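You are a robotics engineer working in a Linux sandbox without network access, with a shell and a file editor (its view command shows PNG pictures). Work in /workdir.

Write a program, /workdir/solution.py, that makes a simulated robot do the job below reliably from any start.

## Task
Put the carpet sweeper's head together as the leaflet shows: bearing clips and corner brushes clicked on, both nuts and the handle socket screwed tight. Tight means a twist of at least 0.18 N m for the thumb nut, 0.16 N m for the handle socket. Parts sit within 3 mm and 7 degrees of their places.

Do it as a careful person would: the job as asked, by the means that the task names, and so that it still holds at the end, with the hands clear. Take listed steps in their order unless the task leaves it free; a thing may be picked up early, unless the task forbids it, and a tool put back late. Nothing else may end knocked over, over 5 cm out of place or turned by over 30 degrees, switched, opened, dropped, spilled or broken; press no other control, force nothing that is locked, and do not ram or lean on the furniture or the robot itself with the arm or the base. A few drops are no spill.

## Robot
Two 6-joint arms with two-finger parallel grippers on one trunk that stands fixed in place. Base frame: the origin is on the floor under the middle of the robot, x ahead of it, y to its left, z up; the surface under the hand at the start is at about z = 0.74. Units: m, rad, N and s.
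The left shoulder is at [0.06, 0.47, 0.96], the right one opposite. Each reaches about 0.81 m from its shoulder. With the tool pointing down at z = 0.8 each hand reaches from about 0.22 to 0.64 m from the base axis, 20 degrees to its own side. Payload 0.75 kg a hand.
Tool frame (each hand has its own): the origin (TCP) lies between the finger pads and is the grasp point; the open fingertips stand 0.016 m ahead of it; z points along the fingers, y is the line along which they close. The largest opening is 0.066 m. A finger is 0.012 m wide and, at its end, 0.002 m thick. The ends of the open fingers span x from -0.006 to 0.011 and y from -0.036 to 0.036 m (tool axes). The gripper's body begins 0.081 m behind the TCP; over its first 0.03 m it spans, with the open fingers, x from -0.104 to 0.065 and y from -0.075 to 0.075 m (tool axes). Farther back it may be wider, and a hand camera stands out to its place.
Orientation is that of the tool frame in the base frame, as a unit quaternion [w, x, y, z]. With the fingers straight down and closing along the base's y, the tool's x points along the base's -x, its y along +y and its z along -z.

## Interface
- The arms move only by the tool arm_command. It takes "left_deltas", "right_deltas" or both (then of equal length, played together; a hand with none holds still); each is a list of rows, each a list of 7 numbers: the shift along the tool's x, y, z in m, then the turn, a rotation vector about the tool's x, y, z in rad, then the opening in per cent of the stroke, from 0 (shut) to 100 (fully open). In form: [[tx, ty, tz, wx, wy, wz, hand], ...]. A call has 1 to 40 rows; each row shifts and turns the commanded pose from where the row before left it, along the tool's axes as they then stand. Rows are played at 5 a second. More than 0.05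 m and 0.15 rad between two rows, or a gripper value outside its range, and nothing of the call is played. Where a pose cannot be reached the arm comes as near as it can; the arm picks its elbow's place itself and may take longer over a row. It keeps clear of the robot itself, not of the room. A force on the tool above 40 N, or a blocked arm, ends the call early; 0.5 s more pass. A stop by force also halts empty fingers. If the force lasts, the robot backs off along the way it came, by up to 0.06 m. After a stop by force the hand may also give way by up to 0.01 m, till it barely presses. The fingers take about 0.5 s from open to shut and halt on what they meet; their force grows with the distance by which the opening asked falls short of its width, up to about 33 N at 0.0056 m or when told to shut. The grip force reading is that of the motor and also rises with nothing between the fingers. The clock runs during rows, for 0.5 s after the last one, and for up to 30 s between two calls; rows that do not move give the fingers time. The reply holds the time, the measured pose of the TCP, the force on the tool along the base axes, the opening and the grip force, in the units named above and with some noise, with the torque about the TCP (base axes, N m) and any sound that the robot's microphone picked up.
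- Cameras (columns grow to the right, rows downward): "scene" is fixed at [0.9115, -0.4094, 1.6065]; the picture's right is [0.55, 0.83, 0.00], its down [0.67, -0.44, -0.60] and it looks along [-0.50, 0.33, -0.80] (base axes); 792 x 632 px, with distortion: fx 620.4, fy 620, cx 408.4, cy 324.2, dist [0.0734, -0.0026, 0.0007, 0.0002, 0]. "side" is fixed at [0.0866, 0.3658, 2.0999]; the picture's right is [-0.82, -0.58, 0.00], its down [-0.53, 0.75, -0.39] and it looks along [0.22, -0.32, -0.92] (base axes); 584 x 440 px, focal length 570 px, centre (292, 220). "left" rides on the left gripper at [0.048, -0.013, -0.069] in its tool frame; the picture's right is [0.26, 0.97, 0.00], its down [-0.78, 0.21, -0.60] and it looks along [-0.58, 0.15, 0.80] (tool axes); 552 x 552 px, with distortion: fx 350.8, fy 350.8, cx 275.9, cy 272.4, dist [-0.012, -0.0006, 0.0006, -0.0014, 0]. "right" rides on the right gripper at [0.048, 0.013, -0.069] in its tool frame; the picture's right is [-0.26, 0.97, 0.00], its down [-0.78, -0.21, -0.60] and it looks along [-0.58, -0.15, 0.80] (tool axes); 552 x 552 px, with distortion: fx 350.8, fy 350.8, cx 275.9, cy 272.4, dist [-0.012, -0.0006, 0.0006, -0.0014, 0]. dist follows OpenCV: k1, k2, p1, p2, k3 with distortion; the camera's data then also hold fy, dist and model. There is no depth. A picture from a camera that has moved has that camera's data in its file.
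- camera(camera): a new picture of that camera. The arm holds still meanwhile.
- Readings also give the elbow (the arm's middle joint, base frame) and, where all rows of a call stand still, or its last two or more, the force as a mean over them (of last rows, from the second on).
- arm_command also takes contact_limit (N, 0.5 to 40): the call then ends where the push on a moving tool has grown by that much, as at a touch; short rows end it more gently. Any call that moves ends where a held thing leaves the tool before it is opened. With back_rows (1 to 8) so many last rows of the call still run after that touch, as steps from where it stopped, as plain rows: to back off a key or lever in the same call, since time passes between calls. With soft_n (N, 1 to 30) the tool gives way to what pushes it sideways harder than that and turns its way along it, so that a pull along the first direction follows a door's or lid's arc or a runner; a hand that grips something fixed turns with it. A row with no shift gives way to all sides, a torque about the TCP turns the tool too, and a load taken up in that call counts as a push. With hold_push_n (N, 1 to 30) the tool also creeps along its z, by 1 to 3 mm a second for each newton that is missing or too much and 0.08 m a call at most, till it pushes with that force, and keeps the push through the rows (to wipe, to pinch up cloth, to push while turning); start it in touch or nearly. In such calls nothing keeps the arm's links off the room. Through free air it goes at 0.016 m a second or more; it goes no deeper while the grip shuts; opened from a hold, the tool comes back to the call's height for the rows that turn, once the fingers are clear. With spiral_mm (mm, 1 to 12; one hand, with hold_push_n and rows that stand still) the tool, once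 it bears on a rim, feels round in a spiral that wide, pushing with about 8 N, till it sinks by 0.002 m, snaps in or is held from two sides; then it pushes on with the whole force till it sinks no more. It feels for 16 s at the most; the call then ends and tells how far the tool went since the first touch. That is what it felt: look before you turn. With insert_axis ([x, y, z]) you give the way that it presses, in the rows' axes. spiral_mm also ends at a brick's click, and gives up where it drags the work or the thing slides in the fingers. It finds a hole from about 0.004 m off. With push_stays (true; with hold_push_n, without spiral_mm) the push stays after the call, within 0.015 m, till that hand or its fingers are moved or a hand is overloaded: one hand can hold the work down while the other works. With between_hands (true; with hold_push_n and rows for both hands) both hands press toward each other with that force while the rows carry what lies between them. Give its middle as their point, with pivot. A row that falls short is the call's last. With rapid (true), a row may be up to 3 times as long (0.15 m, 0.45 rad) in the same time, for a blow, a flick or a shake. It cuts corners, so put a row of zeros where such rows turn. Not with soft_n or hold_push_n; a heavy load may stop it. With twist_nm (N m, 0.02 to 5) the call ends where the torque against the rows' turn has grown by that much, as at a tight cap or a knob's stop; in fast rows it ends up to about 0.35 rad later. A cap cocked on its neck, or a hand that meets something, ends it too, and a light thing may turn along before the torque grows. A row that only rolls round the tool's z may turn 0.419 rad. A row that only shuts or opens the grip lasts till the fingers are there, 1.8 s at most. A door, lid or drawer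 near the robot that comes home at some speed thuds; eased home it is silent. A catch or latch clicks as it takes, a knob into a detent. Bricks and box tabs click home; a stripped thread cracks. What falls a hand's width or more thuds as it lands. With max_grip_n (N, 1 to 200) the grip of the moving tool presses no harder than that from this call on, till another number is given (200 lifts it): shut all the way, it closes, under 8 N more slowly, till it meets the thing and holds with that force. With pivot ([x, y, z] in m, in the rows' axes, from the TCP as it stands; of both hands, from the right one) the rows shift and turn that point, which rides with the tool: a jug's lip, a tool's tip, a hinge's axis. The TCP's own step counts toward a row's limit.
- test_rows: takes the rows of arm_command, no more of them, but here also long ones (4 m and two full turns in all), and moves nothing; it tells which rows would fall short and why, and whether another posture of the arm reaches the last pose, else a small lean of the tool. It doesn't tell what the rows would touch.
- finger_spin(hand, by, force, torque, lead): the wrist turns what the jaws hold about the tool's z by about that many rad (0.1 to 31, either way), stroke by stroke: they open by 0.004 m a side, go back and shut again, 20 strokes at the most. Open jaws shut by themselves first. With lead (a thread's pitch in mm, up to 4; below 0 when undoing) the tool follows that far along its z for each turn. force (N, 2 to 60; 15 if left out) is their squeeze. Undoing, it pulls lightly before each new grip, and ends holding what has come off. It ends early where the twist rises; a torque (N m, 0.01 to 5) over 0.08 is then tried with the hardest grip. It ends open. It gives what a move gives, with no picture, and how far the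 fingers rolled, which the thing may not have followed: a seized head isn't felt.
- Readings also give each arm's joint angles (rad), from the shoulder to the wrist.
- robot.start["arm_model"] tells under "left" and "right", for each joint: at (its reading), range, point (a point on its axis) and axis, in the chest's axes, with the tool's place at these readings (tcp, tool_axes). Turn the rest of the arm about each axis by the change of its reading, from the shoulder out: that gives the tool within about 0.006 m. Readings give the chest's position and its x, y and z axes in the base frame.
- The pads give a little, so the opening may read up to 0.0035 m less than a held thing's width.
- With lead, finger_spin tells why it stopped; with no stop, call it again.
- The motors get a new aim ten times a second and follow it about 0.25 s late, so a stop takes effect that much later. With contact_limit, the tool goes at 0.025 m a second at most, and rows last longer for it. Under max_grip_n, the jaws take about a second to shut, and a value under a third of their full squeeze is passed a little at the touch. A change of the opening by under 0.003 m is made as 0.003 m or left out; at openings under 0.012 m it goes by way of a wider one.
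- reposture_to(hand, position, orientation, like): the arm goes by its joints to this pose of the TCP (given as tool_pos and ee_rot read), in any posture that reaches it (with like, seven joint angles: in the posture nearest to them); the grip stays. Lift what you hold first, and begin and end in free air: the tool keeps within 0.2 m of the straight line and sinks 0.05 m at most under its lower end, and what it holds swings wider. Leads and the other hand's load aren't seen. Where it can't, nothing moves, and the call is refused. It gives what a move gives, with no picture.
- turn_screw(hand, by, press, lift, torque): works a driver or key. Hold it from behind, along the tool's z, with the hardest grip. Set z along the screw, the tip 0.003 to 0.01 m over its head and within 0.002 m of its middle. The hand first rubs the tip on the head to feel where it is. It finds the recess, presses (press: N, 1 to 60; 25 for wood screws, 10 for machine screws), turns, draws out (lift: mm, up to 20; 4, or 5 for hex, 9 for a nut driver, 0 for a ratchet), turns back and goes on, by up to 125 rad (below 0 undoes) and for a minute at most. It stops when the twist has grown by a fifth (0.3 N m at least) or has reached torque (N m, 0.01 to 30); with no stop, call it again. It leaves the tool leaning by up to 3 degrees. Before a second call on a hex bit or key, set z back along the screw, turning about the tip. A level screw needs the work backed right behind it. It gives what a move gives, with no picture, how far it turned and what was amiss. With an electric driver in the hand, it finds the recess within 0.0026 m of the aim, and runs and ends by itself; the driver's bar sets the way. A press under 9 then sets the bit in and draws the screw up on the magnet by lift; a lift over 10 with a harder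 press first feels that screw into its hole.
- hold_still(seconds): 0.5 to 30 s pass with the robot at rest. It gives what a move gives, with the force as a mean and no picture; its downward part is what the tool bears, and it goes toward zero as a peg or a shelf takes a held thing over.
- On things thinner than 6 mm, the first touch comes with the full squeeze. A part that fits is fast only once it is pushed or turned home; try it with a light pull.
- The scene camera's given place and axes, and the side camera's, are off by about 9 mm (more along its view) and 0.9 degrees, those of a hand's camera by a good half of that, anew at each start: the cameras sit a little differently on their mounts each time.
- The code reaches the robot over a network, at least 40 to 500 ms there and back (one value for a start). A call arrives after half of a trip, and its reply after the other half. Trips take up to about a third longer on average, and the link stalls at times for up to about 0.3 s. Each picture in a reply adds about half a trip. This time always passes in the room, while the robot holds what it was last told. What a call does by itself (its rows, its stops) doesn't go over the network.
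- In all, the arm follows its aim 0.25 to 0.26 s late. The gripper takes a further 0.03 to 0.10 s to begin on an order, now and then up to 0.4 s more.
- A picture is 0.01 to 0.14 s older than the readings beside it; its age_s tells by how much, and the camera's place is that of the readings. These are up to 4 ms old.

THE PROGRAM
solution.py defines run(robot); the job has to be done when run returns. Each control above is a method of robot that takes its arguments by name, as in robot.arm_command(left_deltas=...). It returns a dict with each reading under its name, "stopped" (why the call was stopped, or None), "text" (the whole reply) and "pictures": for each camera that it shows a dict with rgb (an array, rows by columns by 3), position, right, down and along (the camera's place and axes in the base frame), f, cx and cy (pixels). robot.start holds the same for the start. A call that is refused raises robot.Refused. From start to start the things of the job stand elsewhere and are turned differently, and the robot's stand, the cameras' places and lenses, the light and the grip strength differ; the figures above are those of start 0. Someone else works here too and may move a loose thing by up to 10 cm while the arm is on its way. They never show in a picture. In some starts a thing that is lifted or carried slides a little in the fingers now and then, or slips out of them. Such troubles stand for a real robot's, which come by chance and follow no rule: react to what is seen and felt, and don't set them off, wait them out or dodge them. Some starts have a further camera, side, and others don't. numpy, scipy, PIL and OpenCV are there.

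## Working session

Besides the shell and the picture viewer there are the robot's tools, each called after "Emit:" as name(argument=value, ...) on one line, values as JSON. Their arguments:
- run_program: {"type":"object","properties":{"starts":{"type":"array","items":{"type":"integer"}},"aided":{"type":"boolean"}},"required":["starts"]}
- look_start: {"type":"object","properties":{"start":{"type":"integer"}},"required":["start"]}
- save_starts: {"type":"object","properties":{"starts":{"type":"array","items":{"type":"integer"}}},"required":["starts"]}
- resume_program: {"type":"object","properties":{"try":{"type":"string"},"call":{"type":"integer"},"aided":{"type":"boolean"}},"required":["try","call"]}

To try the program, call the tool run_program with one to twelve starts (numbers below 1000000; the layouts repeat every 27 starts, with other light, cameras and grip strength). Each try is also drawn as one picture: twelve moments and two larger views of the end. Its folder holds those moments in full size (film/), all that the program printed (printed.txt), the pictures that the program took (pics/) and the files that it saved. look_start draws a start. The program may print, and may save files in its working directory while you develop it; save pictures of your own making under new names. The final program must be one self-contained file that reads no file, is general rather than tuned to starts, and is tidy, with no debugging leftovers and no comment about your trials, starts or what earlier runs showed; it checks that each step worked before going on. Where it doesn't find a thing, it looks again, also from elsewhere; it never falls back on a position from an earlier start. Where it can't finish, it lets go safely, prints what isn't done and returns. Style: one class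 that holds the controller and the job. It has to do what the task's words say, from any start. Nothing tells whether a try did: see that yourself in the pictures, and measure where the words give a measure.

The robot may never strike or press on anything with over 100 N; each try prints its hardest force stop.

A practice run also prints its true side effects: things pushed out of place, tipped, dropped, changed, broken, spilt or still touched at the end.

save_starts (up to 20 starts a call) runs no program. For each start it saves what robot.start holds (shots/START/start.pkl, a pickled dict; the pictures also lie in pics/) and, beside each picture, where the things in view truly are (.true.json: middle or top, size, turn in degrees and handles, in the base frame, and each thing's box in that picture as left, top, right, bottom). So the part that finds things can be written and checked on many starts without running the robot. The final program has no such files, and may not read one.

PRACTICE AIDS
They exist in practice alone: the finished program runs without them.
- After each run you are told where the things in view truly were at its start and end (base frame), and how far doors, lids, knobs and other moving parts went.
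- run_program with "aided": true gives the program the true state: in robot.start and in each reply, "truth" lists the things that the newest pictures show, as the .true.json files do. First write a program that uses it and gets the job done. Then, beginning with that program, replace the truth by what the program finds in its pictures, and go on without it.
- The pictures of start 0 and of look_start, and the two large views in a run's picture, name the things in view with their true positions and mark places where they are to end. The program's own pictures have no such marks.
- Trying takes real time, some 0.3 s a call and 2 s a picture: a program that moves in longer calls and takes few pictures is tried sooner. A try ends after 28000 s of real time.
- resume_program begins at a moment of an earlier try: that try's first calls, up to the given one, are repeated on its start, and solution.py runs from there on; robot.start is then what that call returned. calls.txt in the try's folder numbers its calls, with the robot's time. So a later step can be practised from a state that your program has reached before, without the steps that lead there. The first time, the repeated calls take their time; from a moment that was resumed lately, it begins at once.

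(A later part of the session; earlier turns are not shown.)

```bash
cd /workdir; cat src/kin.py src/shapes.py
```

```text
import math
import numpy as np
import cv2

def rot(v):
    """Rotation matrix of a rotation vector."""
    return cv2.Rodrigues(np.asarray(v, float).reshape(3))[0]

def rotvec(R):
    """Rotation vector of a rotation matrix."""
    v = np.array([R[2, 1] - R[1, 2], R[0, 2] - R[2, 0], R[1, 0] - R[0, 1]]) / 2
    s, c = np.linalg.norm(v), (np.trace(R) - 1) / 2
    if s < 1e-4 and c < 0:
        return cv2.Rodrigues(np.ascontiguousarray(R, float))[0].ravel()
    return v * (math.atan2(s, c) / s) if s > 1e-12 else v

def rx(a):
    c, s = math.cos(a), math.sin(a)
    return np.array([[1, 0, 0], [0, c, -s], [0, s, c]])

def ry(a):
    c, s = math.cos(a), math.sin(a)
    return np.array([[c, 0, s], [0, 1, 0], [-s, 0, c]])

def rz(a):
    c, s = math.cos(a), math.sin(a)
    return np.array([[c, -s, 0], [s, c, 0], [0, 0, 1]])

def pose(p=(0, 0, 0), R=None):
    T = np.eye(4)
    T[:3, 3] = p
    if R is not None:
        T[:3, :3] = R
    return T

def inv(T):
    return pose(-T[:3, :3].T @ T[:3, 3], T[:3, :3].T)

def apply(T, P):
    return np.asarray(P, float) @ T[:3, :3].T + T[:3, 3]

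def unit(v):
    v = np.asarray(v, float)
    return v / (np.linalg.norm(v, axis=-1, keepdims=True) + 1e-12)

def quat_matrix(q):
    w, x, y, z = unit(q)
    return np.array([[1 - 2 * (y * y + z * z), 2 * (x * y - w * z), 2 * (x * z + w * y)],
                     [2 * (x * y + w * z), 1 - 2 * (x * x + z * z), 2 * (y * z - w * x)],
                     [2 * (x * z - w * y), 2 * (y * z + w * x), 1 - 2 * (x * x + y * y)]])

def wrap(a):
    return (a + np.pi) % (2 * np.pi) - np.pi

def step_of(d):
    return pose(d[:3], rot(d[3:]))

def gap(A, B):
    """The step that leads from pose A to pose B, in A's axes."""
    D = inv(A) @ B
    return np.concatenate([D[:3, 3], rotvec(D[:3, :3])])

def carried(T):
    """Turns a small step of a frame into that of a pose T which rides on it."""
    A = np.kron(np.eye(2), T[:3, :3].T)
    A[:3, 3:] = T[:3, :3].T @ np.cross(np.eye(3), T[:3, 3]).T
    return A

def spread(shift, turn, T=np.eye(4)):
    """Covariance of a step from T by so many m and rad, along and about the outer axes."""
    root = np.kron(np.eye(2), T[:3, :3].T) * np.concatenate([np.ones(3) * shift, np.ones(3) * turn])
    return root @ root.T

UPPER, FORE, HAND = math.hypot(0.3, 0.06), 0.3, 0.2
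CRANK = math.atan2(0.06, 0.3)
SHOULDER = {'left': np.array([0.06, 0.47, 0.96]), 'right': np.array([0.06, -0.47, 0.96])}
SIGN = {'left': np.array([-1, 1, 1, -1, 1, -1.]), 'right': np.ones(6)}
LOW = np.array([-3.05, -1.81, CRANK, -3.05, -1.83, -3.05])
HIGH = np.array([3.05, 1.22, 3.1, 3.05, 2.19, 3.05])
FLANGE = ry(np.pi / 2)

def chain(hand, q):
    """Tool pose, and the points and axes of the six joints."""
    s = SHOULDER[hand]
    R0 = rz(q[0])
    elbow = s + R0 @ ry(q[1]) @ np.array([0.06, 0, 0.3])
    R2 = R0 @ ry(q[1] + q[2] - np.pi / 2)
    wrist = elbow + R2[:, 0] * FORE
    R3 = R2 @ rx(q[3])
    R4 = R3 @ ry(q[4])
    T = pose(wrist + R4[:, 0] * HAND, R4 @ rx(q[5]) @ FLANGE)
    return T, np.array([s, s, elbow, wrist, wrist, wrist]), np.array([R0[:, 2], R0[:, 1], R0[:, 1], R2[:, 0], R3[:, 1], R4[:, 0]])

def fk(hand, q):
    return chain(hand, q)[0]

def jacobian(hand, q):
    T, P, A = chain(hand, q)
    return np.vstack([np.cross(A, T[:3, 3] - P).T, A.T])

def loads(hand, q):
    """Torque of the arm's own weight about each joint, in N m."""
    T, P, A = chain(hand, q)
    hand_at = P[3] + 0.45 * (T[:3, 3] - P[3]) - 0.015 * T[:3, 0]
    weights = ((P[1] + P[2]) / 2, 7.85, 2), ((P[2] + P[3]) / 2, 7.36, 3), (hand_at, 7.85, 6)
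    return sum(w * (np.arange(6) < n) * ((p[0] - P[:, 0]) * A[:, 1] - (p[1] - P[:, 1]) * A[:, 0]) for p, w, n in weights)

def stretch(hand, T):
    return np.linalg.norm(T[:3, 3] - HAND * T[:3, 2] - SHOULDER[hand])

def ik(hand, T):
    """Joint angles for a tool pose, with the elbow up; None if out of reach."""
    w = T[:3, 3] - HAND * T[:3, 2] - SHOULDER[hand]
    d = math.sqrt(w @ w)
    if not 0.12 < d < UPPER + FORE:
        return None
    bend = math.acos((d * d - UPPER ** 2 - FORE ** 2) / (2 * UPPER * FORE))
    rise = math.asin(w[2] / d) + math.atan2(FORE * math.sin(bend), UPPER + FORE * math.cos(bend))
    q0, q1, q2 = math.atan2(w[1], w[0]), np.pi / 2 - CRANK - rise, bend + CRANK
    M = (rz(q0) @ ry(q1 + q2 - np.pi / 2)).T @ T[:3, :3] @ FLANGE.T
    return np.array([q0, q1, q2, math.atan2(M[1, 0], -M[2, 0]), math.acos(min(1, max(-1, M[0, 0]))), math.atan2(M[0, 1], M[0, 2])])
import itertools
import numpy as np
from scipy.linalg import block_diag
from scipy.spatial import ConvexHull
from kin import *

MAT, TABLE, DARK, WOOD, YELLOW, BLUE, RED, STEEL, CREAM, BRASS, GREY, ANY = range(12)
BOTH = (-1, 1)


def solid(corners, colour, sharp=True):
    """A convex solid, in mm; only a sharp one shows its edges in a picture."""
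    return np.array(corners, float) / 1000, colour, sharp


def box(x, y, z, colour, sharp=True):
    return solid(list(itertools.product(x, y, z)), colour, sharp)


def cylinder(axis, span, radius, colour, at=(0, 0), sharp=True):
    """A cylinder along an axis (0, 1 or 2); at holds its two other coordinates."""
    sides = 12 if radius < 5 else 24
    turn = np.arange(sides) * 2 * np.pi / sides
    ring = np.column_stack([np.cos(turn), np.sin(turn)]) * radius * (1 + 3.3 / sides ** 2) + at
    return solid(np.vstack([np.insert(ring, axis, end, axis=1) for end in span]), colour, sharp)


class Shape:
    """A rigid thing made of convex solids, with points along its edges."""

    def __init__(self, solids, step=0.002):
        planes, edges = [], []
        for i, (corners, _, _) in enumerate(solids):
            hull = ConvexHull(corners)
            planes.append(np.unique(hull.equations.round(6), axis=0))
            normal = hull.equations[:, :3]
            for (f, k), g in np.ndenumerate(hull.neighbors):
                if f < g and normal[f] @ normal[g] < 0.9999:
                    a, b = corners[np.delete(hull.simplices[f], k)]
                    n = max(1, round(np.linalg.norm(b - a) / step))
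                    along = a + (np.arange(n)[:, None] + 0.5) / n * (b - a)
                    edges.append(np.hstack([along, np.tile([*(b - a) / n, *normal[f], *normal[g], i], (n, 1))]))
        self.corners = np.vstack([s[0] for s in solids])
        self.low, self.high = self.corners.min(0), self.corners.max(0)
        self.middle, self.radius = (self.low + self.high) / 2, math.dist(self.low, self.high) / 2
        self.colour = np.array([s[1] for s in solids])
        self.planes = np.vstack(planes).astype(np.float32)
        self.first = np.cumsum([0] + [len(p) for p in planes[:-1]])
        P, tangent, a, b, number = np.hsplit(np.vstack(edges), [3, 6, 9, 12])
        number = number.ravel().astype(int)
        over_a, over_b = (self._filling(P + 2e-4 * unit(d)) for d in (a - b, b - a))
        crease = (a * b).sum(1) < 0.8
        seam = crease & ((over_a < 0) != (over_b < 0)) & (np.maximum(over_a, over_b) == self.colour[number])
        seam &= self._filling(P + 2e-4 * (a + b)) < 0
        buried = (over_a >= 0) & (over_b >= 0)
        keep = np.array([s[2] for s in solids])[number] & ~seam & ~buried
        self.point, self.tangent, self.crease = P[keep], tangent[keep], crease[keep]
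        self.faces = a[keep], b[keep]
        cell = np.unique(np.floor(P[~buried] / 0.003), axis=0, return_index=True)[1]
        self.skin = P[~buried][cell]

    def _outside(self, P):
        """How far each point lies outside of each solid."""
        return np.maximum.reduceat(P.astype(np.float32) @ self.planes[:, :3].T + self.planes[:, 3], self.first, axis=1)

    def _filling(self, P):
        d = self._outside(P)
        return np.where(d.min(1) < 0, self.colour[d.argmin(1)], -1)

    def distance(self, P, most):
        """Least distance of the points from the shape, up to most; negative within it."""
        P = P[np.all((P > self.low - most) & (P < self.high + most), axis=1)]
        return min(most, float(self._outside(P).min())) if len(P) else most

    def outline(self, eye):
        """Which edge points are on a crease or a rim as seen from eye."""
        a, b = (((eye - self.point) * n).sum(1) > 0 for n in self.faces)
        return np.flatnonzero((a != b) | (self.crease & a))

    def cast(self, eye, rays, shrink=0.0):
        """For each ray, how many of its lengths away it meets the shape, and the colour there."""
        rays = np.where(np.abs(rays) < 1e-9, 1e-9, rays)
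        depth, colour = np.full(len(rays), np.inf), np.full(len(rays), ANY)
        a, b = (self.low - eye) / rays, (self.high - eye) / rays
        near = np.flatnonzero(np.maximum(np.minimum(a, b).max(1), 0) < np.maximum(a, b).min(1))
        height = (self.planes @ [*eye, 1] + shrink).astype(np.float32)
        for k in np.array_split(near, -(-len(near) // 1000)) if len(near) else ():
            fall = rays[k].astype(np.float32) @ -self.planes[:, :3].T + np.float32(1e-12)
            t = height / fall
            enter = np.maximum.reduceat(np.where(fall > 0, t, 0), self.first, axis=1)
            leave = np.minimum.reduceat(np.where(fall < 0, t, 1e6), self.first, axis=1)
            enter[(enter >= leave) | (enter <= 0)] = np.inf
            depth[k], colour[k] = enter.min(1), self.colour[enter.argmin(1)]
        return depth, colour


class Body:
    """A thing, a hand or a camera, posed on its parent; without a parent, on the board."""

    def __init__(self, kind, local, parent=None, shape=None):
        self.kind, self.local, self.parent, self.shape = kind, local, parent, shape

    @property
    def T(self):
        return self.parent.T @ self.local if self.parent else self.local

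    def apart(self, other, most):
        """Distance between the shapes of two bodies, up to most."""
        M = inv(other.T) @ self.T
        if other.shape.distance(apply(M, [self.shape.middle]), most + self.shape.radius) >= most + self.shape.radius:
            return most
        return min(other.shape.distance(apply(M, self.shape.skin), most), self.shape.distance(apply(inv(M), other.shape.skin), most))

    def overlaps(self, other):
        """Whether the two bodies can't both be where they are said to be."""
        M = inv(other.T) @ self.T
        return any(np.all(np.abs(apply(N, a.shape.middle) - b.shape.middle) < (b.shape.high - b.shape.low) / 2 + 0.002)
                   for a, b, N in ((self, other, M), (other, self, inv(M))))

    def effect(self):
        """The step of the pose, in its own axes, that a change of each of its unknowns makes."""
        return np.eye(6)

    def correct(self, change):
        self.local = self.local @ step_of(change)
```

```bash
cd /workdir; cat src/models.py
```

```text
from shapes import *


def mirrored(solids, *axes):
    """The solids together with their mirror images along each of the axes."""
    for k in axes:
        solids = solids + [(corners * np.where(np.arange(3) == k, -1, 1), *rest) for corners, *rest in solids]
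    return solids


def frame_solids():
    inner, outer = (70, 73.1), (97, 100)

    def wall(x0, x1, y, bevel):
        side = (x0, 24), (x1, 24), (x0, 32.8), (x1, 32.8), (x0 + 2.1, 34.9), (x1 - bevel, 34.9)
        return solid([(x, v, z) for x, z in side for v in y], DARK)

    quarter = [wall(35.4, 72, inner, 0), wall(35.4, 72, outer, 0), wall(3.4, 28.6, inner, 2.1),
               box((22.1, 24.1), (64, 70), (11.5, 34.9), DARK), box((29, 31), (64, 70), (11.5, 34.9), DARK)]
    end = [box((72.1, 88), (-100, 100), (10, 34.9), DARK), box((22.5, 72.1), (-70, 70), (10, 11.6), DARK),
           box((88, 91.8), (-103.8, 103.8), (12, 23.9), DARK),
           cylinder(2, (34.9, 60.8), 6.9, DARK, (80, 0)), cylinder(2, (60.8, 95.8), 2.9, STEEL, (80, 0))]
    side = [box((-72.1, 72.1), inner, (10, 24), DARK), box((-72.1, 72.1), outer, (10, 24), DARK),
            wall(-28.6, 28.6, outer, 2.1), box((-88, 88), (100, 103.8), (12, 23.9), DARK),
            box((-86.9, -73.1), (100, 134), (10, 14.8), DARK), cylinder(2, (14.8, 26), 2.8, STEEL, (-80, 127))]
    return mirrored(quarter, 0, 1) + mirrored(end, 0) + mirrored(side, 1)


def board_solids():
    solids = [box((-240, 120), (-440, 440), (-0.4, 0), MAT), box((-240, 120), (-440, 440), (-8, -0.4), WOOD)]
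    solids += mirrored([box((93, 101), (-84, 84), (0, 15.8), WOOD)], 0)
    solids += mirrored([box((-65, 65), (105, 113), (0, 15.8), WOOD)], 1)
    for s in BOTH:
        solids += [box((-44, -16), (y + s * 11.5, y + s * 15.5), (0, 28), WOOD) for y in (-220, -278, -336, -394)]
        solids += [box((46, 74), (-310 + s * 69.5, -310 + s * 73.5), (0, 28), WOOD),
                   box((-165, -125), (-60 + s * 45, -60 + s * 55), (0, 9.8), WOOD)]
        solids += [box((x + t * 2, x + t * 12), (160 + s * 58, 160 + s * 68), (0, 18), WOOD)
                   for x in (-145, -205) for t in BOTH]
    return solids


def pan_solids():
    levels = (17, 66.4, -21), (19, 68.5, 9)
    side = solid([(x - t, s * y, z) for x, y, z in levels for t in (0, 2.5) for s in BOTH], BLUE)
    end = solid([(s * x, y - t, z) for x, y, z in levels for t in (0, 2.5) for s in BOTH], BLUE)
    middle = [box((-17, 17), (-66.4, 66.4), (-23, -21), BLUE), box((-15, 15), (-5.8, 5.8), (-21, 23), BLUE)]
    return middle + mirrored([side], 0) + mirrored([end], 1)


def clip_solids():
    leg = solid([(x, y, z) for x in (4.9, 11) for y, z in ((2, -6.7), (4.4, -6.7), (3.8, -14), (4.4, -14))], YELLOW)
    return [box((-11, 11), (-4.4, 4.4), (-6.7, 14), YELLOW)] + mirrored([leg], 0, 1)


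def wheel_solids():
    tyre = np.vstack([cylinder(1, (-7, 7), 21, DARK)[0], cylinder(1, (-5, 5), 23, DARK)[0]])
    return [(tyre, DARK, True), cylinder(1, (-7.3, 7.3), 16, CREAM), cylinder(1, (-11.1, 11.1), 5.3, CREAM),
            cylinder(1, (-14.5, 14.5), 2.9, STEEL)]


def finger_solids(side):
    tip = [(x, side * y, z) for x, z in ((8.6, 16), (-1.35, 15.1)) for y in (0, 1.5)]
    waist = [(x, side * y, z) for x, z in ((18.2, -34), (-19.6, -34.9)) for y in (5, 23.9)]
    root = [(x, side * y, z) for x, z in ((27, -47), (30, -55), (26, -64), (-30, -58), (-27, -66)) for y in (6, 27)]
    return [solid(tip + waist, DARK), solid(waist + root, DARK, False),
            box((-25, 24), (side * 3, side * 27), (-82, -60), DARK, False)]


SHAPES = {name: Shape(solids) for name, solids in {
    'board': board_solids(),
    'frame': frame_solids(),
    'roller': [cylinder(1, (-62.3, 62.3), 9, ANY, sharp=False), cylinder(1, (-80, 80), 2.9, STEEL),
               cylinder(1, (-61, 61), 19, ANY, sharp=False)] + mirrored([cylinder(1, (78.1, 92), 7.7, DARK)], 1),
    'clip': clip_solids(),
    'wheel': wheel_solids(),
    'pan': pan_solids(),
    'comb': [box((-3.5, 3.5), (-69, 69), (5, 20), GREY), box((-1.5, 1.5), (-57, 57), (-14, 5), ANY, False)]
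            + mirrored([box((-1.5, 1.5), (57, 69), (-20, 5), GREY)], 1),
    'brush': [cylinder(2, (-4, 11), 9, CREAM), cylinder(2, (-11, -4), 18, ANY, sharp=False)],
    'hood': [box((-92.3, 92.3), (-104.3, 104.3), (-24.5, 12), RED), box((-92.6, 92.6), (-17, 17), (12, 24.5), RED)]
            + mirrored([cylinder(2, (24, 24.7), 4, ANY, (80, 0))], 0),
    'yoke': [box((-12, 12), (-92, 92), (-17, -9.3), STEEL), cylinder(2, (-9.3, 2.7), 10.9, STEEL),
             cylinder(2, (2.7, 17), 3.1, STEEL)] + mirrored([cylinder(2, (-10, -9.1), 3.8, ANY, (0, 80))], 1),
    'nut': [cylinder(2, (-7, 7), 13, BRASS), cylinder(2, (-7.2, 7.2), 3.1, DARK)],
    'socket': [cylinder(2, (-35, 35), 11, DARK), cylinder(2, (-35.2, 0), 4, ANY), cylinder(2, (0, 35.2), 8, ANY)],
    'palm': [box((-27, 27), (-75, 75), (-112, -81), DARK, False), box((36, 68), (-28, 28), (-100, -62), DARK, False),
             solid([(x, y, z) for x, z in ((-27, -112), (-90, -85), (-111, -125), (-70, -148), (-27, -135)) for y in (-25, 25)], DARK, False),
             box((-30, 30), (-33, 33), (-225, -112), DARK, False)],
    -1: finger_solids(-1),
    1: finger_solids(1),
}.items()}
SHAPES['room'] = Shape([box((-266, 450), (-665, 665), (-40, -8), TABLE, False), box((-280, -266), (-665, 665), (-40, -8), WOOD, False),
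                        box((135, 400), (-260, 260), (-8, 260), ANY, False), box((-900, 450), (-700, -665), (-8, 900), ANY, False)], 0.03)
SHAPES['platform'] = Shape([box((-150, 185), (-650, 650), (765, 835), DARK, False)], 0.03)


class Kind:
    """What is known of a kind of part.

    colour: the one to look for. rests: how it may lie on a flat top, as its tilts about x and y
    and the turn about the vertical after which it looks the same, in degrees.
    cradles and seats: where such parts wait and where they belong, in mm.
    """

    def __init__(self, colour, rests, seats, cradles=()):
        self.colour, self.rests = colour, rests
        self.seats, self.cradles = ([pose(np.array(p[:3]) / 1000, rz(math.radians(sum(p[3:])))) for p in ps] for ps in (seats, cradles))


KINDS = {
    'roller': Kind(WOOD, [(0, 0, 180)], [(0, 0, 27)], [(60, -310, 25)]),
    'clip': Kind(YELLOW, [(90, 0, 360), (0, 0, 180), (180, 0, 180), (0, 90, 360)], [(0, 71.5, 41.6), (0, -71.5, 41.6)]),
    'wheel': Kind(DARK, [(0, 0, 180), (68, 0, 360)], [(x, y, 27) for y in (85, -85) for x in (32, -32)],
                  [(-30.5, y, 25) for y in (-220, -278, -336, -394)]),
    'pan': Kind(BLUE, [(0, 0, 180), (0, 94, 360)], [(51.5, 0, 34.6), (-51.5, 0, 34.6)]),
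    'comb': Kind(GREY, [(0, 0, 180), (0, 87, 360)], [(26.5, 0, 31.6), (-26.5, 0, 31.6)], [(-145, 160, 22.7), (-205, 160, 22.7)]),
    'brush': Kind(CREAM, [(0, 0, 0), (20, 0, 360), (180, 0, 0), (120, 0, 360)], [(-80, 127, 25.8), (-80, -127, 25.8)]),
    'hood': Kind(RED, [(0, 0, 180)], [(0, 0, 48.5)]),
    'yoke': Kind(STEEL, [(0, 0, 180), (0, 108, 360)], [(0, 0, 90, 90)], [(-145, -60, 27)]),
    'nut': Kind(BRASS, [(0, 0, 0), (25, 0, 360), (50, 0, 360), (90, 0, 180)], [(80, 0, 87.7), (-80, 0, 87.7)]),
    'socket': Kind(DARK, [(90, 0, 360), (0, 0, 0), (180, 0, 0)], [(0, 0, 127.7)]),
}


class Part(Body):
    """A part of the sweeper. It is known while its place is, and done once it sits where it belongs."""

    def __init__(self, kind):
        super().__init__(kind, np.eye(4), shape=SHAPES[kind])
        self.known = self.done = False
        self.support = None
```

```bash
cd /workdir; cat src/vision.py src/belief.py src/detect.py
```

```text
import numpy as np
import cv2
from shapes import *

# For each colour: the logarithms of red over green, of blue over green and of the brightness; then their spreads.
PALETTE = np.array([
    [-0.13, -0.15, 4.55, 0.025, 0.025, 0.30], [0.09, -0.25, 4.95, 0.025, 0.06, 0.30],
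    [0.04, -0.07, 3.85, 0.04, 0.05, 0.45], [0.26, -0.47, 4.30, 0.05, 0.11, 0.40],
    [0.28, -1.50, 4.85, 0.05, 0.32, 0.30], [-0.42, 0.26, 4.20, 0.18, 0.11, 0.35],
    [1.00, -0.27, 4.35, 0.27, 0.09, 0.36], [0.04, -0.18, 4.75, 0.05, 0.11, 0.46],
    [0.08, -0.21, 4.70, 0.04, 0.12, 0.45], [0.30, -1.05, 4.55, 0.07, 0.28, 0.50],
    [0.02, -0.09, 4.55, 0.03, 0.05, 0.35], [0.10, -0.25, 4.40, 0.25, 0.35, 0.60]], np.float32)


def sample(image, uv):
    flat = uv.reshape(-1, uv.shape[-2], 2).astype(np.float32)
    found = cv2.remap(image, flat, None, cv2.INTER_LINEAR, borderMode=cv2.BORDER_REPLICATE)
    return found.reshape(uv.shape[:-1] + image.shape[2:])


def likeness(hue, colour):
    """Log likelihood of picture values under a colour."""
    centre, width = PALETTE[colour, :3], PALETTE[colour, 3:]
    return -3 * np.log1p((((hue - centre) / width) ** 2).sum(-1) / 3) - np.log(width).sum(-1)


class View:
    """A picture, and the body of the camera that took it."""

    def __init__(self, picture, lens):
        self.lens = lens
        self.told = pose(picture['position'], rot(rotvec(np.array([picture[k] for k in ('right', 'down', 'along')]).T)))
        self.f = np.array([picture['f'], picture.get('fy', picture['f'])])
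        self.c = np.array([picture['cx'], picture['cy']])
        self.dist = np.array(picture.get('dist', [0] * 5), float)
        self.rgb = np.asarray(picture['rgb'])
        self.size = np.array(self.rgb.shape[1::-1])
        self.tone = cv2.GaussianBlur(self.rgb.astype(np.float32), (0, 0), 0.7) + 8
        red, green, blue = cv2.split(self.tone)
        self.hue = np.log(cv2.merge([red / green, blue / green, (red + green + blue) / 3]))
        off, cast = self.hue[::6, ::6].reshape(-1, 3) - PALETTE[MAT, :3], np.zeros(3)
        for width in (0.08, 0.06, 0.04, 0.04):
            w = np.exp(-0.5 * (((off - cast) / [width, width, 0.3]) ** 2).sum(1))
            cast = w @ off / (w.sum() + 30)
        self.hue -= cast.astype(np.float32)

    @property
    def T(self):
        return self.lens.T

    def pixels(self, X):
        """Pixels of points given in the camera's axes."""
        p = X[..., :2] / np.maximum(X[..., 2:], 1e-3)
        x, y = p[..., 0], p[..., 1]
        r2 = np.minimum(x * x + y * y, 4)
        k1, k2, p1, p2 = self.dist[:4]
        bend = np.stack([2 * p1 * x * y + p2 * (r2 + 2 * x * x), p1 * (r2 + 2 * y * y) + 2 * p2 * x * y], -1)
        return (p * (1 + k1 * r2 + k2 * r2 * r2)[..., None] + bend * (r2 < 4)[..., None]) * self.f + self.c

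    def project(self, P):
        return self.pixels(apply(inv(self.T), P))

    def rays(self, uv):
        """Directions through pixels, in the board's axes."""
        X = np.ones((len(uv), 3))
        X[:, :2] = (uv - self.c) / self.f
        for _ in range(2):
            X[:, :2] += (uv - self.pixels(X)) / self.f
        return X @ self.T[:3, :3].T

    def grid(self, step):
        return np.mgrid[step // 2:self.size[1]:step, step // 2:self.size[0]:step][::-1].reshape(2, -1).T.astype(float)

    def shows(self, uv):
        return np.all((uv > 3) & (uv < self.size - 4), axis=-1)

    def cast(self, bodies, rays, shrink=0.0):
        """Depth and colour of what each ray meets first."""
        depth, colour, eye = np.full(len(rays), np.inf), np.full(len(rays), ANY), self.T[:3, 3]
        for body in bodies:
            T = body.T
            d, c = body.shape.cast((eye - T[:3, 3]) @ T[:3, :3], rays @ T[:3, :3], shrink)
            nearer = d < depth
            depth[nearer], colour[nearer] = d[nearer], c[nearer]
        return depth, colour

    def fit(self, body, others, doubt):
        """Lays a body's edges on the picture's: the step there, the doubt left and the share of edges found."""
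        edges = Edges(self, body.shape, body.T, others)
        if edges.count < 12:
            return np.zeros(6), doubt, None
        swing = np.sqrt(np.percentile(((edges.slope @ doubt) * edges.slope).sum(1), 85))
        reach, firm, step = int(np.clip(2.5 * swing + 2, 3, 26)), np.linalg.inv(doubt), np.zeros(6)
        starts = np.random.default_rng(0).multivariate_normal(step, doubt, 2 * reach - 5) * (np.arange(2 * reach - 5) > 0)[:, None]
        for reach in (reach, 3):
            if step.any():
                edges = Edges(self, body.shape, body.T @ step_of(step), others)
                if edges.count < 12:
                    return np.zeros(6), doubt, None
            edges.search(reach)
            change, left, support = edges.settle(starts, step, firm, max(reach / 5, 1.2))
            step, starts = gap(body.T, body.T @ step_of(step) @ step_of(change)), np.zeros((1, 6))
        return step, left, support


class Edges:
    """The edge points of a shape that a view should show, and the picture's edges near each."""

    def __init__(self, view, shape, T, others, most=450):
        M = inv(view.T) @ T
        k = shape.outline(inv(M)[:3, 3])
        X = apply(M, shape.point[k])
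        uv = view.pixels(X)
        along = (view.pixels(X + 0.1 * shape.tangent[k] @ M[:3, :3].T) - uv) * 10
        share = np.minimum(np.linalg.norm(along, axis=1) / 2.5, 1) * (X[:, 2] > 0.015) * view.shows(uv)
        i = np.flatnonzero(np.arange(len(k)) * 0.618034 % 1 < share * min(1, 2 * most / (share.sum() + 1)))
        scene = [Body('', T, shape=shape), *others]
        i = i[view.cast(scene, X[i] @ view.T[:3, :3].T, 1.5e-4)[0] > 1 - 6e-4 / X[i, 2]]
        self.view, self.scene, self.count = view, scene, len(i)
        X = self.X = X[i]
        self.uv, self.along = uv[i], unit(along[i])
        self.normal = self.along[:, ::-1] * [1, -1]
        g = self.normal * view.f / X[:, 2:]
        g = np.column_stack([g, -(g * X[:, :2]).sum(1) / X[:, 2]]) @ M[:3, :3]
        self.slope = np.hstack([g, np.cross(shape.point[k[i]], g)])

    def search(self, reach):
        """Finds the best edges of the picture within so many pixels of each point."""
        steps = np.arange(-reach - 2, reach + 3)
        line = self.uv[:, None] + steps[:, None] * self.normal[:, None]
        tones = [sample(self.view.tone, line + s * self.along[:, None]) for s in (-1.5, 0, 1.5)]
        tone = sum(tones) / 3
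        rise = np.linalg.norm(tone[:, 2:] - tone[:, :-2], axis=2)
        before, here, after = rise[:, :-2], rise[:, 1:-1], rise[:, 2:]
        cross = np.linalg.norm(tones[2] - tones[0], axis=2)[:, 2:-2]
        strength = np.maximum((here - 0.7 * cross) / (tone[:, 2:-2].mean(2) + 14) - 0.03, 0)
        strength *= (here >= before) * (here > after) * self.view.shows(line[:, 2:-2]) / (strength + 0.15)
        strength *= self._sense(sample(self.view.hue, line))
        offset = steps[2:-2] + 0.5 * (after - before) / np.maximum(2 * here - before - after, 1e-6)
        best = np.argsort(-strength, axis=1)[:, :2 + reach // 3]
        self.strength = np.take_along_axis(strength, best, 1)
        self.offset = np.clip(np.take_along_axis(offset, best, 1), -reach - 1, reach + 1)

    def sides(self):
        """The colours that should lie behind and ahead of each point."""
        rays = self.view.rays(np.vstack([self.uv + s * self.normal for s in (-1.5, 1.5)]))
        return self.view.cast(self.scene, rays)[1].reshape(2, -1)

    def _sense(self, hue):
        """How well the change of colour along each line suits the two sides of the edge."""
        a, b = self.sides()
        change = PALETTE[b, :3] - PALETTE[a, :3]
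        weight = change / (PALETTE[a, 3:] ** 2 + PALETTE[b, 3:] ** 2)
        full = (weight * change).sum(1)[:, None]
        share = ((hue[:, 4:] - hue[:, :-4]) * weight[:, None]).sum(2) / (full + 1e-6)
        return np.where((full > 5) & (np.maximum(a, b) < ANY)[:, None], np.clip(0.2 + 2 * share, 0.05, 1), 1)

    def settle(self, starts, behind, firm, blur):
        """Slides the shape from each start to the nearest edges, and gives the best outcome."""
        for sigma in np.geomspace(blur, 0.9, 7):
            miss = (starts @ self.slope.T)[..., None] - self.offset
            w = self.strength * np.exp(-0.5 * (miss / sigma) ** 2)
            total = w.sum(2)
            scale = 1 / (total + 0.12) / (4 * sigma ** 2)
            H = firm + (self.slope.T * (total * scale)[:, None]) @ self.slope
            pull = ((w * miss).sum(2) * scale) @ self.slope + (starts + behind) @ firm
            starts = starts - np.linalg.solve(H, pull[..., None])[..., 0]
        best = np.argmax(np.log(total + 0.12).sum(1) / 4 - (((starts + behind) @ firm) * (starts + behind)).sum(1) / 2)
        self.found = total[best] / (total[best] + 0.12)
        return starts[best], np.linalg.inv(H[best]), self.found.mean()
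from shapes import *


class Arm(Body):
    """A tool frame. It truly lies off its reading by joint offsets, by sag and by a small rest."""

    REST = spread(0.0006, 0.003)
    DOUBT = block_diag(np.diag([0.03] * 6 + [0.003, 0.005, 0.015, 0.015]) ** 2, REST)

    def __init__(self, hand, base, q):
        super().__init__(hand, None, base)
        self.q, self.error = q, np.zeros(16)
        self.correct(0)

    def bent(self, q):
        """The true joint angles at the readings q."""
        return q + self.error[:6] + np.pad(self.error[6:10] * loads(self.kind, q)[1:5], 1)

    def correct(self, change):
        self.error += change
        self.local = fk(self.kind, self.bent(self.q)) @ step_of(self.error[10:])

    def effect(self):
        J = np.kron(np.eye(2), self.local[:3, :3].T) @ jacobian(self.kind, self.bent(self.q))
        return np.hstack([J, (J * loads(self.kind, self.q))[:, 1:5], np.eye(6)])

    def angles(self, T):
        """The readings at which the tool truly stands at T; None if there are none."""
        q = ik(self.kind, inv(self.parent.T) @ T @ inv(step_of(self.error[10:])))
        return None if q is None else 2 * q - self.bent(q - self.error[:6]) - self.error[:6]


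class Belief:
    """A Kalman filter over the unknowns of all bodies."""

    def __init__(self):
        self.at, self.P = {}, np.zeros((0, 0))

    def reset(self, body, doubt):
        """Takes the body's pose on its parent as known only so well, whatever was known before."""
        if body not in self.at:
            self.at[body] = slice(len(self.P), len(self.P) + len(doubt))
            self.P = np.pad(self.P, (0, len(doubt)))
        k = self.at[body]
        self.P[k] = self.P[:, k] = 0
        self.P[k, k] = doubt
        return body

    def loosen(self, body, doubt):
        self.P[self.at[body], self.at[body]] += doubt

    def jacobian(self, body, seen_from=None):
        """How the body's pose, as seen from another body, depends on the unknowns."""
        J = carried(body.local) @ self.jacobian(body.parent) if body.parent else np.zeros((6, len(self.P)))
        if body in self.at:
            J[:, self.at[body]] += body.effect()
        return J - carried(inv(seen_from.T) @ body.T) @ self.jacobian(seen_from) if seen_from else J

    def doubt(self, body, seen_from=None):
        J = self.jacobian(body, seen_from)
        return J @ self.P @ J.T

    def attach(self, body, parent):
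        """From now on the body rides on this parent."""
        J, k = self.jacobian(body, parent), self.at[body]
        self.P[k] = J @ self.P
        self.P[:, k] = self.P @ J.T
        body.local, body.parent = inv(parent.T) @ body.T if parent else body.T, parent

    def move(self, arm, q):
        """The arm stands at new readings; the farther it went, the less of its small rest still holds."""
        kept = math.exp(-np.linalg.norm(q - arm.q) / 0.5)
        k = slice(self.at[arm].stop - 6, self.at[arm].stop)
        self.P[k] *= kept
        self.P[:, k] *= kept
        self.P[k, k] += (1 - kept ** 2) * arm.REST
        arm.q = q
        arm.error[10:] *= kept
        arm.correct(0)

    def update(self, J, before, step, after):
        """A fit has moved the pose with the Jacobian J by step, and its doubt from before to after."""
        gain = self.P @ J.T @ np.linalg.inv(before)
        change = gain @ step
        self.P -= gain @ (before - after) @ gain.T
        self.P = (self.P + self.P.T) / 2
        for body, k in self.at.items():
            body.correct(change[k])

    def measure(self, J, step, noise):
        """The pose with the Jacobian J was measured to lie a step away."""
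        before = J @ self.P @ J.T + noise
        self.update(J, before, step, before * 0)
from vision import *
from models import *


class Search:
    """Looks in a view for parts, among what the known bodies don't explain."""

    def __init__(self, view, bodies):
        self.view, self.bodies, self.maps = view, bodies, {}
        rays = view.rays(view.grid(4))
        depth, colour = view.cast(bodies, rays)
        rows = len(range(2, view.size[1], 4))
        self.depth = np.minimum(depth, 5).reshape(rows, -1)
        self.spot = view.T[:3, 3] + rays.reshape(rows, -1, 3) * self.depth[..., None]
        self.like = [likeness(view.hue, c) for c in range(ANY + 1)]
        self.known = np.max(self.like, axis=0) - 2
        for c in np.unique(colour):
            where = cv2.dilate((colour == c).reshape(rows, -1).astype(np.uint8), np.ones((2, 2)))
            where = cv2.resize(where, tuple(view.size), interpolation=cv2.INTER_NEAREST) > 0
            self.known[where] = np.maximum(self.known, self.like[c])[where]
        self.like[ANY] = np.max(self.like[DARK:], axis=0) - 1

    def odds(self, colour):
        """For each pixel, how much better this colour explains it than the known bodies do."""
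        if colour not in self.maps:
            self.maps[colour] = np.clip(self.like[colour] - self.known, -2, 2)
        return self.maps[colour]

    def paint(self, kind, T, shifts):
        """How well the colours suit a part at T, moved by each of the shifts in pixels: 1 at best."""
        view, shape = self.view, SHAPES[kind]
        corners = view.project(apply(T, shape.corners))
        uv = corners.min(0) + np.ptp(corners, axis=0) * (np.mgrid[-3:19, -3:19].reshape(2, -1).T + 0.5) / 16
        depth, colour = view.cast([Body(kind, T, shape=shape)], view.rays(uv))
        inside = np.isfinite(depth)
        rim = (cv2.dilate(inside.reshape(22, 22).astype(np.uint8), np.ones((5, 5))).ravel() > 0) & ~inside
        at = uv + shifts[:, None]
        cell = np.clip(at // 4, 0, np.array(self.depth.shape[::-1]) - 1).astype(int)
        seen = view.shows(at) & (rim | (self.depth[cell[..., 1], cell[..., 0]] > depth - 0.015))
        worth = -0.8 * rim * np.maximum(sample(self.odds(KINDS[kind].colour), at), 0)
        for c in np.unique(colour[inside]):
            k = inside & (colour == c)
            worth[:, k] = sample(self.odds(c), at[:, k])
        return (worth * seen).sum(1) / (2 * inside.sum() + 1)

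    def seeds(self, kind, wanted):
        """Pixels around which there is most of the part's colour, and the height of what lies behind them."""
        size = np.sort(SHAPES[kind].high - SHAPES[kind].low) * self.view.f[0] / np.median(self.depth) / 4
        heat = cv2.resize(np.maximum(self.odds(KINDS[kind].colour), -0.3), self.depth.shape[::-1], interpolation=cv2.INTER_AREA)
        heat = cv2.GaussianBlur(heat, (0, 0), min(0.28 * math.sqrt(size[1] * size[2]), 20))
        peaks = np.argwhere((heat == cv2.dilate(heat, np.ones((5, 5)))) & (heat > 0.12) & wanted(self.spot) & (self.spot[..., 2] < 0.1))
        return [(peak[::-1] * 4.0 + 2, self.spot[(*peak, 2)]) for peak in sorted(peaks, key=lambda peak: -heat[tuple(peak)])]

    def guesses(self, kind, seed, level):
        """Poses in which the part may lie around a pixel, for each of its ways to rest; the best first."""
        view, shape, eye = self.view, SHAPES[kind], self.view.T[:3, 3]
        level = -0.008 if level < -0.004 else 0 if level < 0.03 else level

        def placed(uv, R):
            ray = view.rays(uv[None])[0]
            return pose(eye + ray * (level - (shape.corners @ R[2]).min() - eye[2]) / min(ray[2], -0.1), R)

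        for about_x, about_y, period in KINDS[kind].rests:
            found = []
            for yaw in range(0, max(period, 1), 20 if shape.radius < 0.05 else 10):
                R, uv = rz(math.radians(yaw)) @ rx(math.radians(about_x)) @ ry(math.radians(about_y)), seed
                for reach in (0.6, 0.15):
                    T = placed(uv, R)
                    shifts = np.mgrid[-3:4, -3:4].reshape(2, -1).T / 3 * reach * shape.radius * view.f / math.dist(eye, T[:3, 3])
                    scores = self.paint(kind, T, shifts)
                    uv = uv + shifts[scores.argmax()]
                found.append((scores.max(), placed(uv, R)))
            yield sorted(found, key=lambda guess: -guess[0])

    def find(self, kind, wanted, count=3, care=2):
        """Likely poses of such a part at the wanted spots, each after its grade; the best first."""
        found = []
        for seed, level in self.seeds(kind, wanted)[:count]:
            guesses = [guess for rest in self.guesses(kind, seed, level) for guess in rest[:care]]
            least = max(0.05, max(guess[0] for guess in guesses) - 0.15 * care)
            graded = [self.grade(kind, T) for score, T in guesses if score > least]
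            found += sorted(graded, key=lambda g: -g[0])[:1]
        return sorted(found, key=lambda g: -g[0])

    def grade(self, kind, T):
        """Fits a part near T. Its grade is the sum of how well its edges and its colours agree, each up to 1."""
        shape = SHAPES[kind]
        doubt = spread(np.array([0.002, 0.002, 0.001]) + 0.03 * shape.radius, [0.06, 0.06, 0.1], T)
        step, _, support = self.view.fit(Body(kind, T, shape=shape), self.bodies, doubt)
        T = T @ step_of(step)
        return (support or 0) + self.paint(kind, T, np.zeros((1, 2)))[0], T
```

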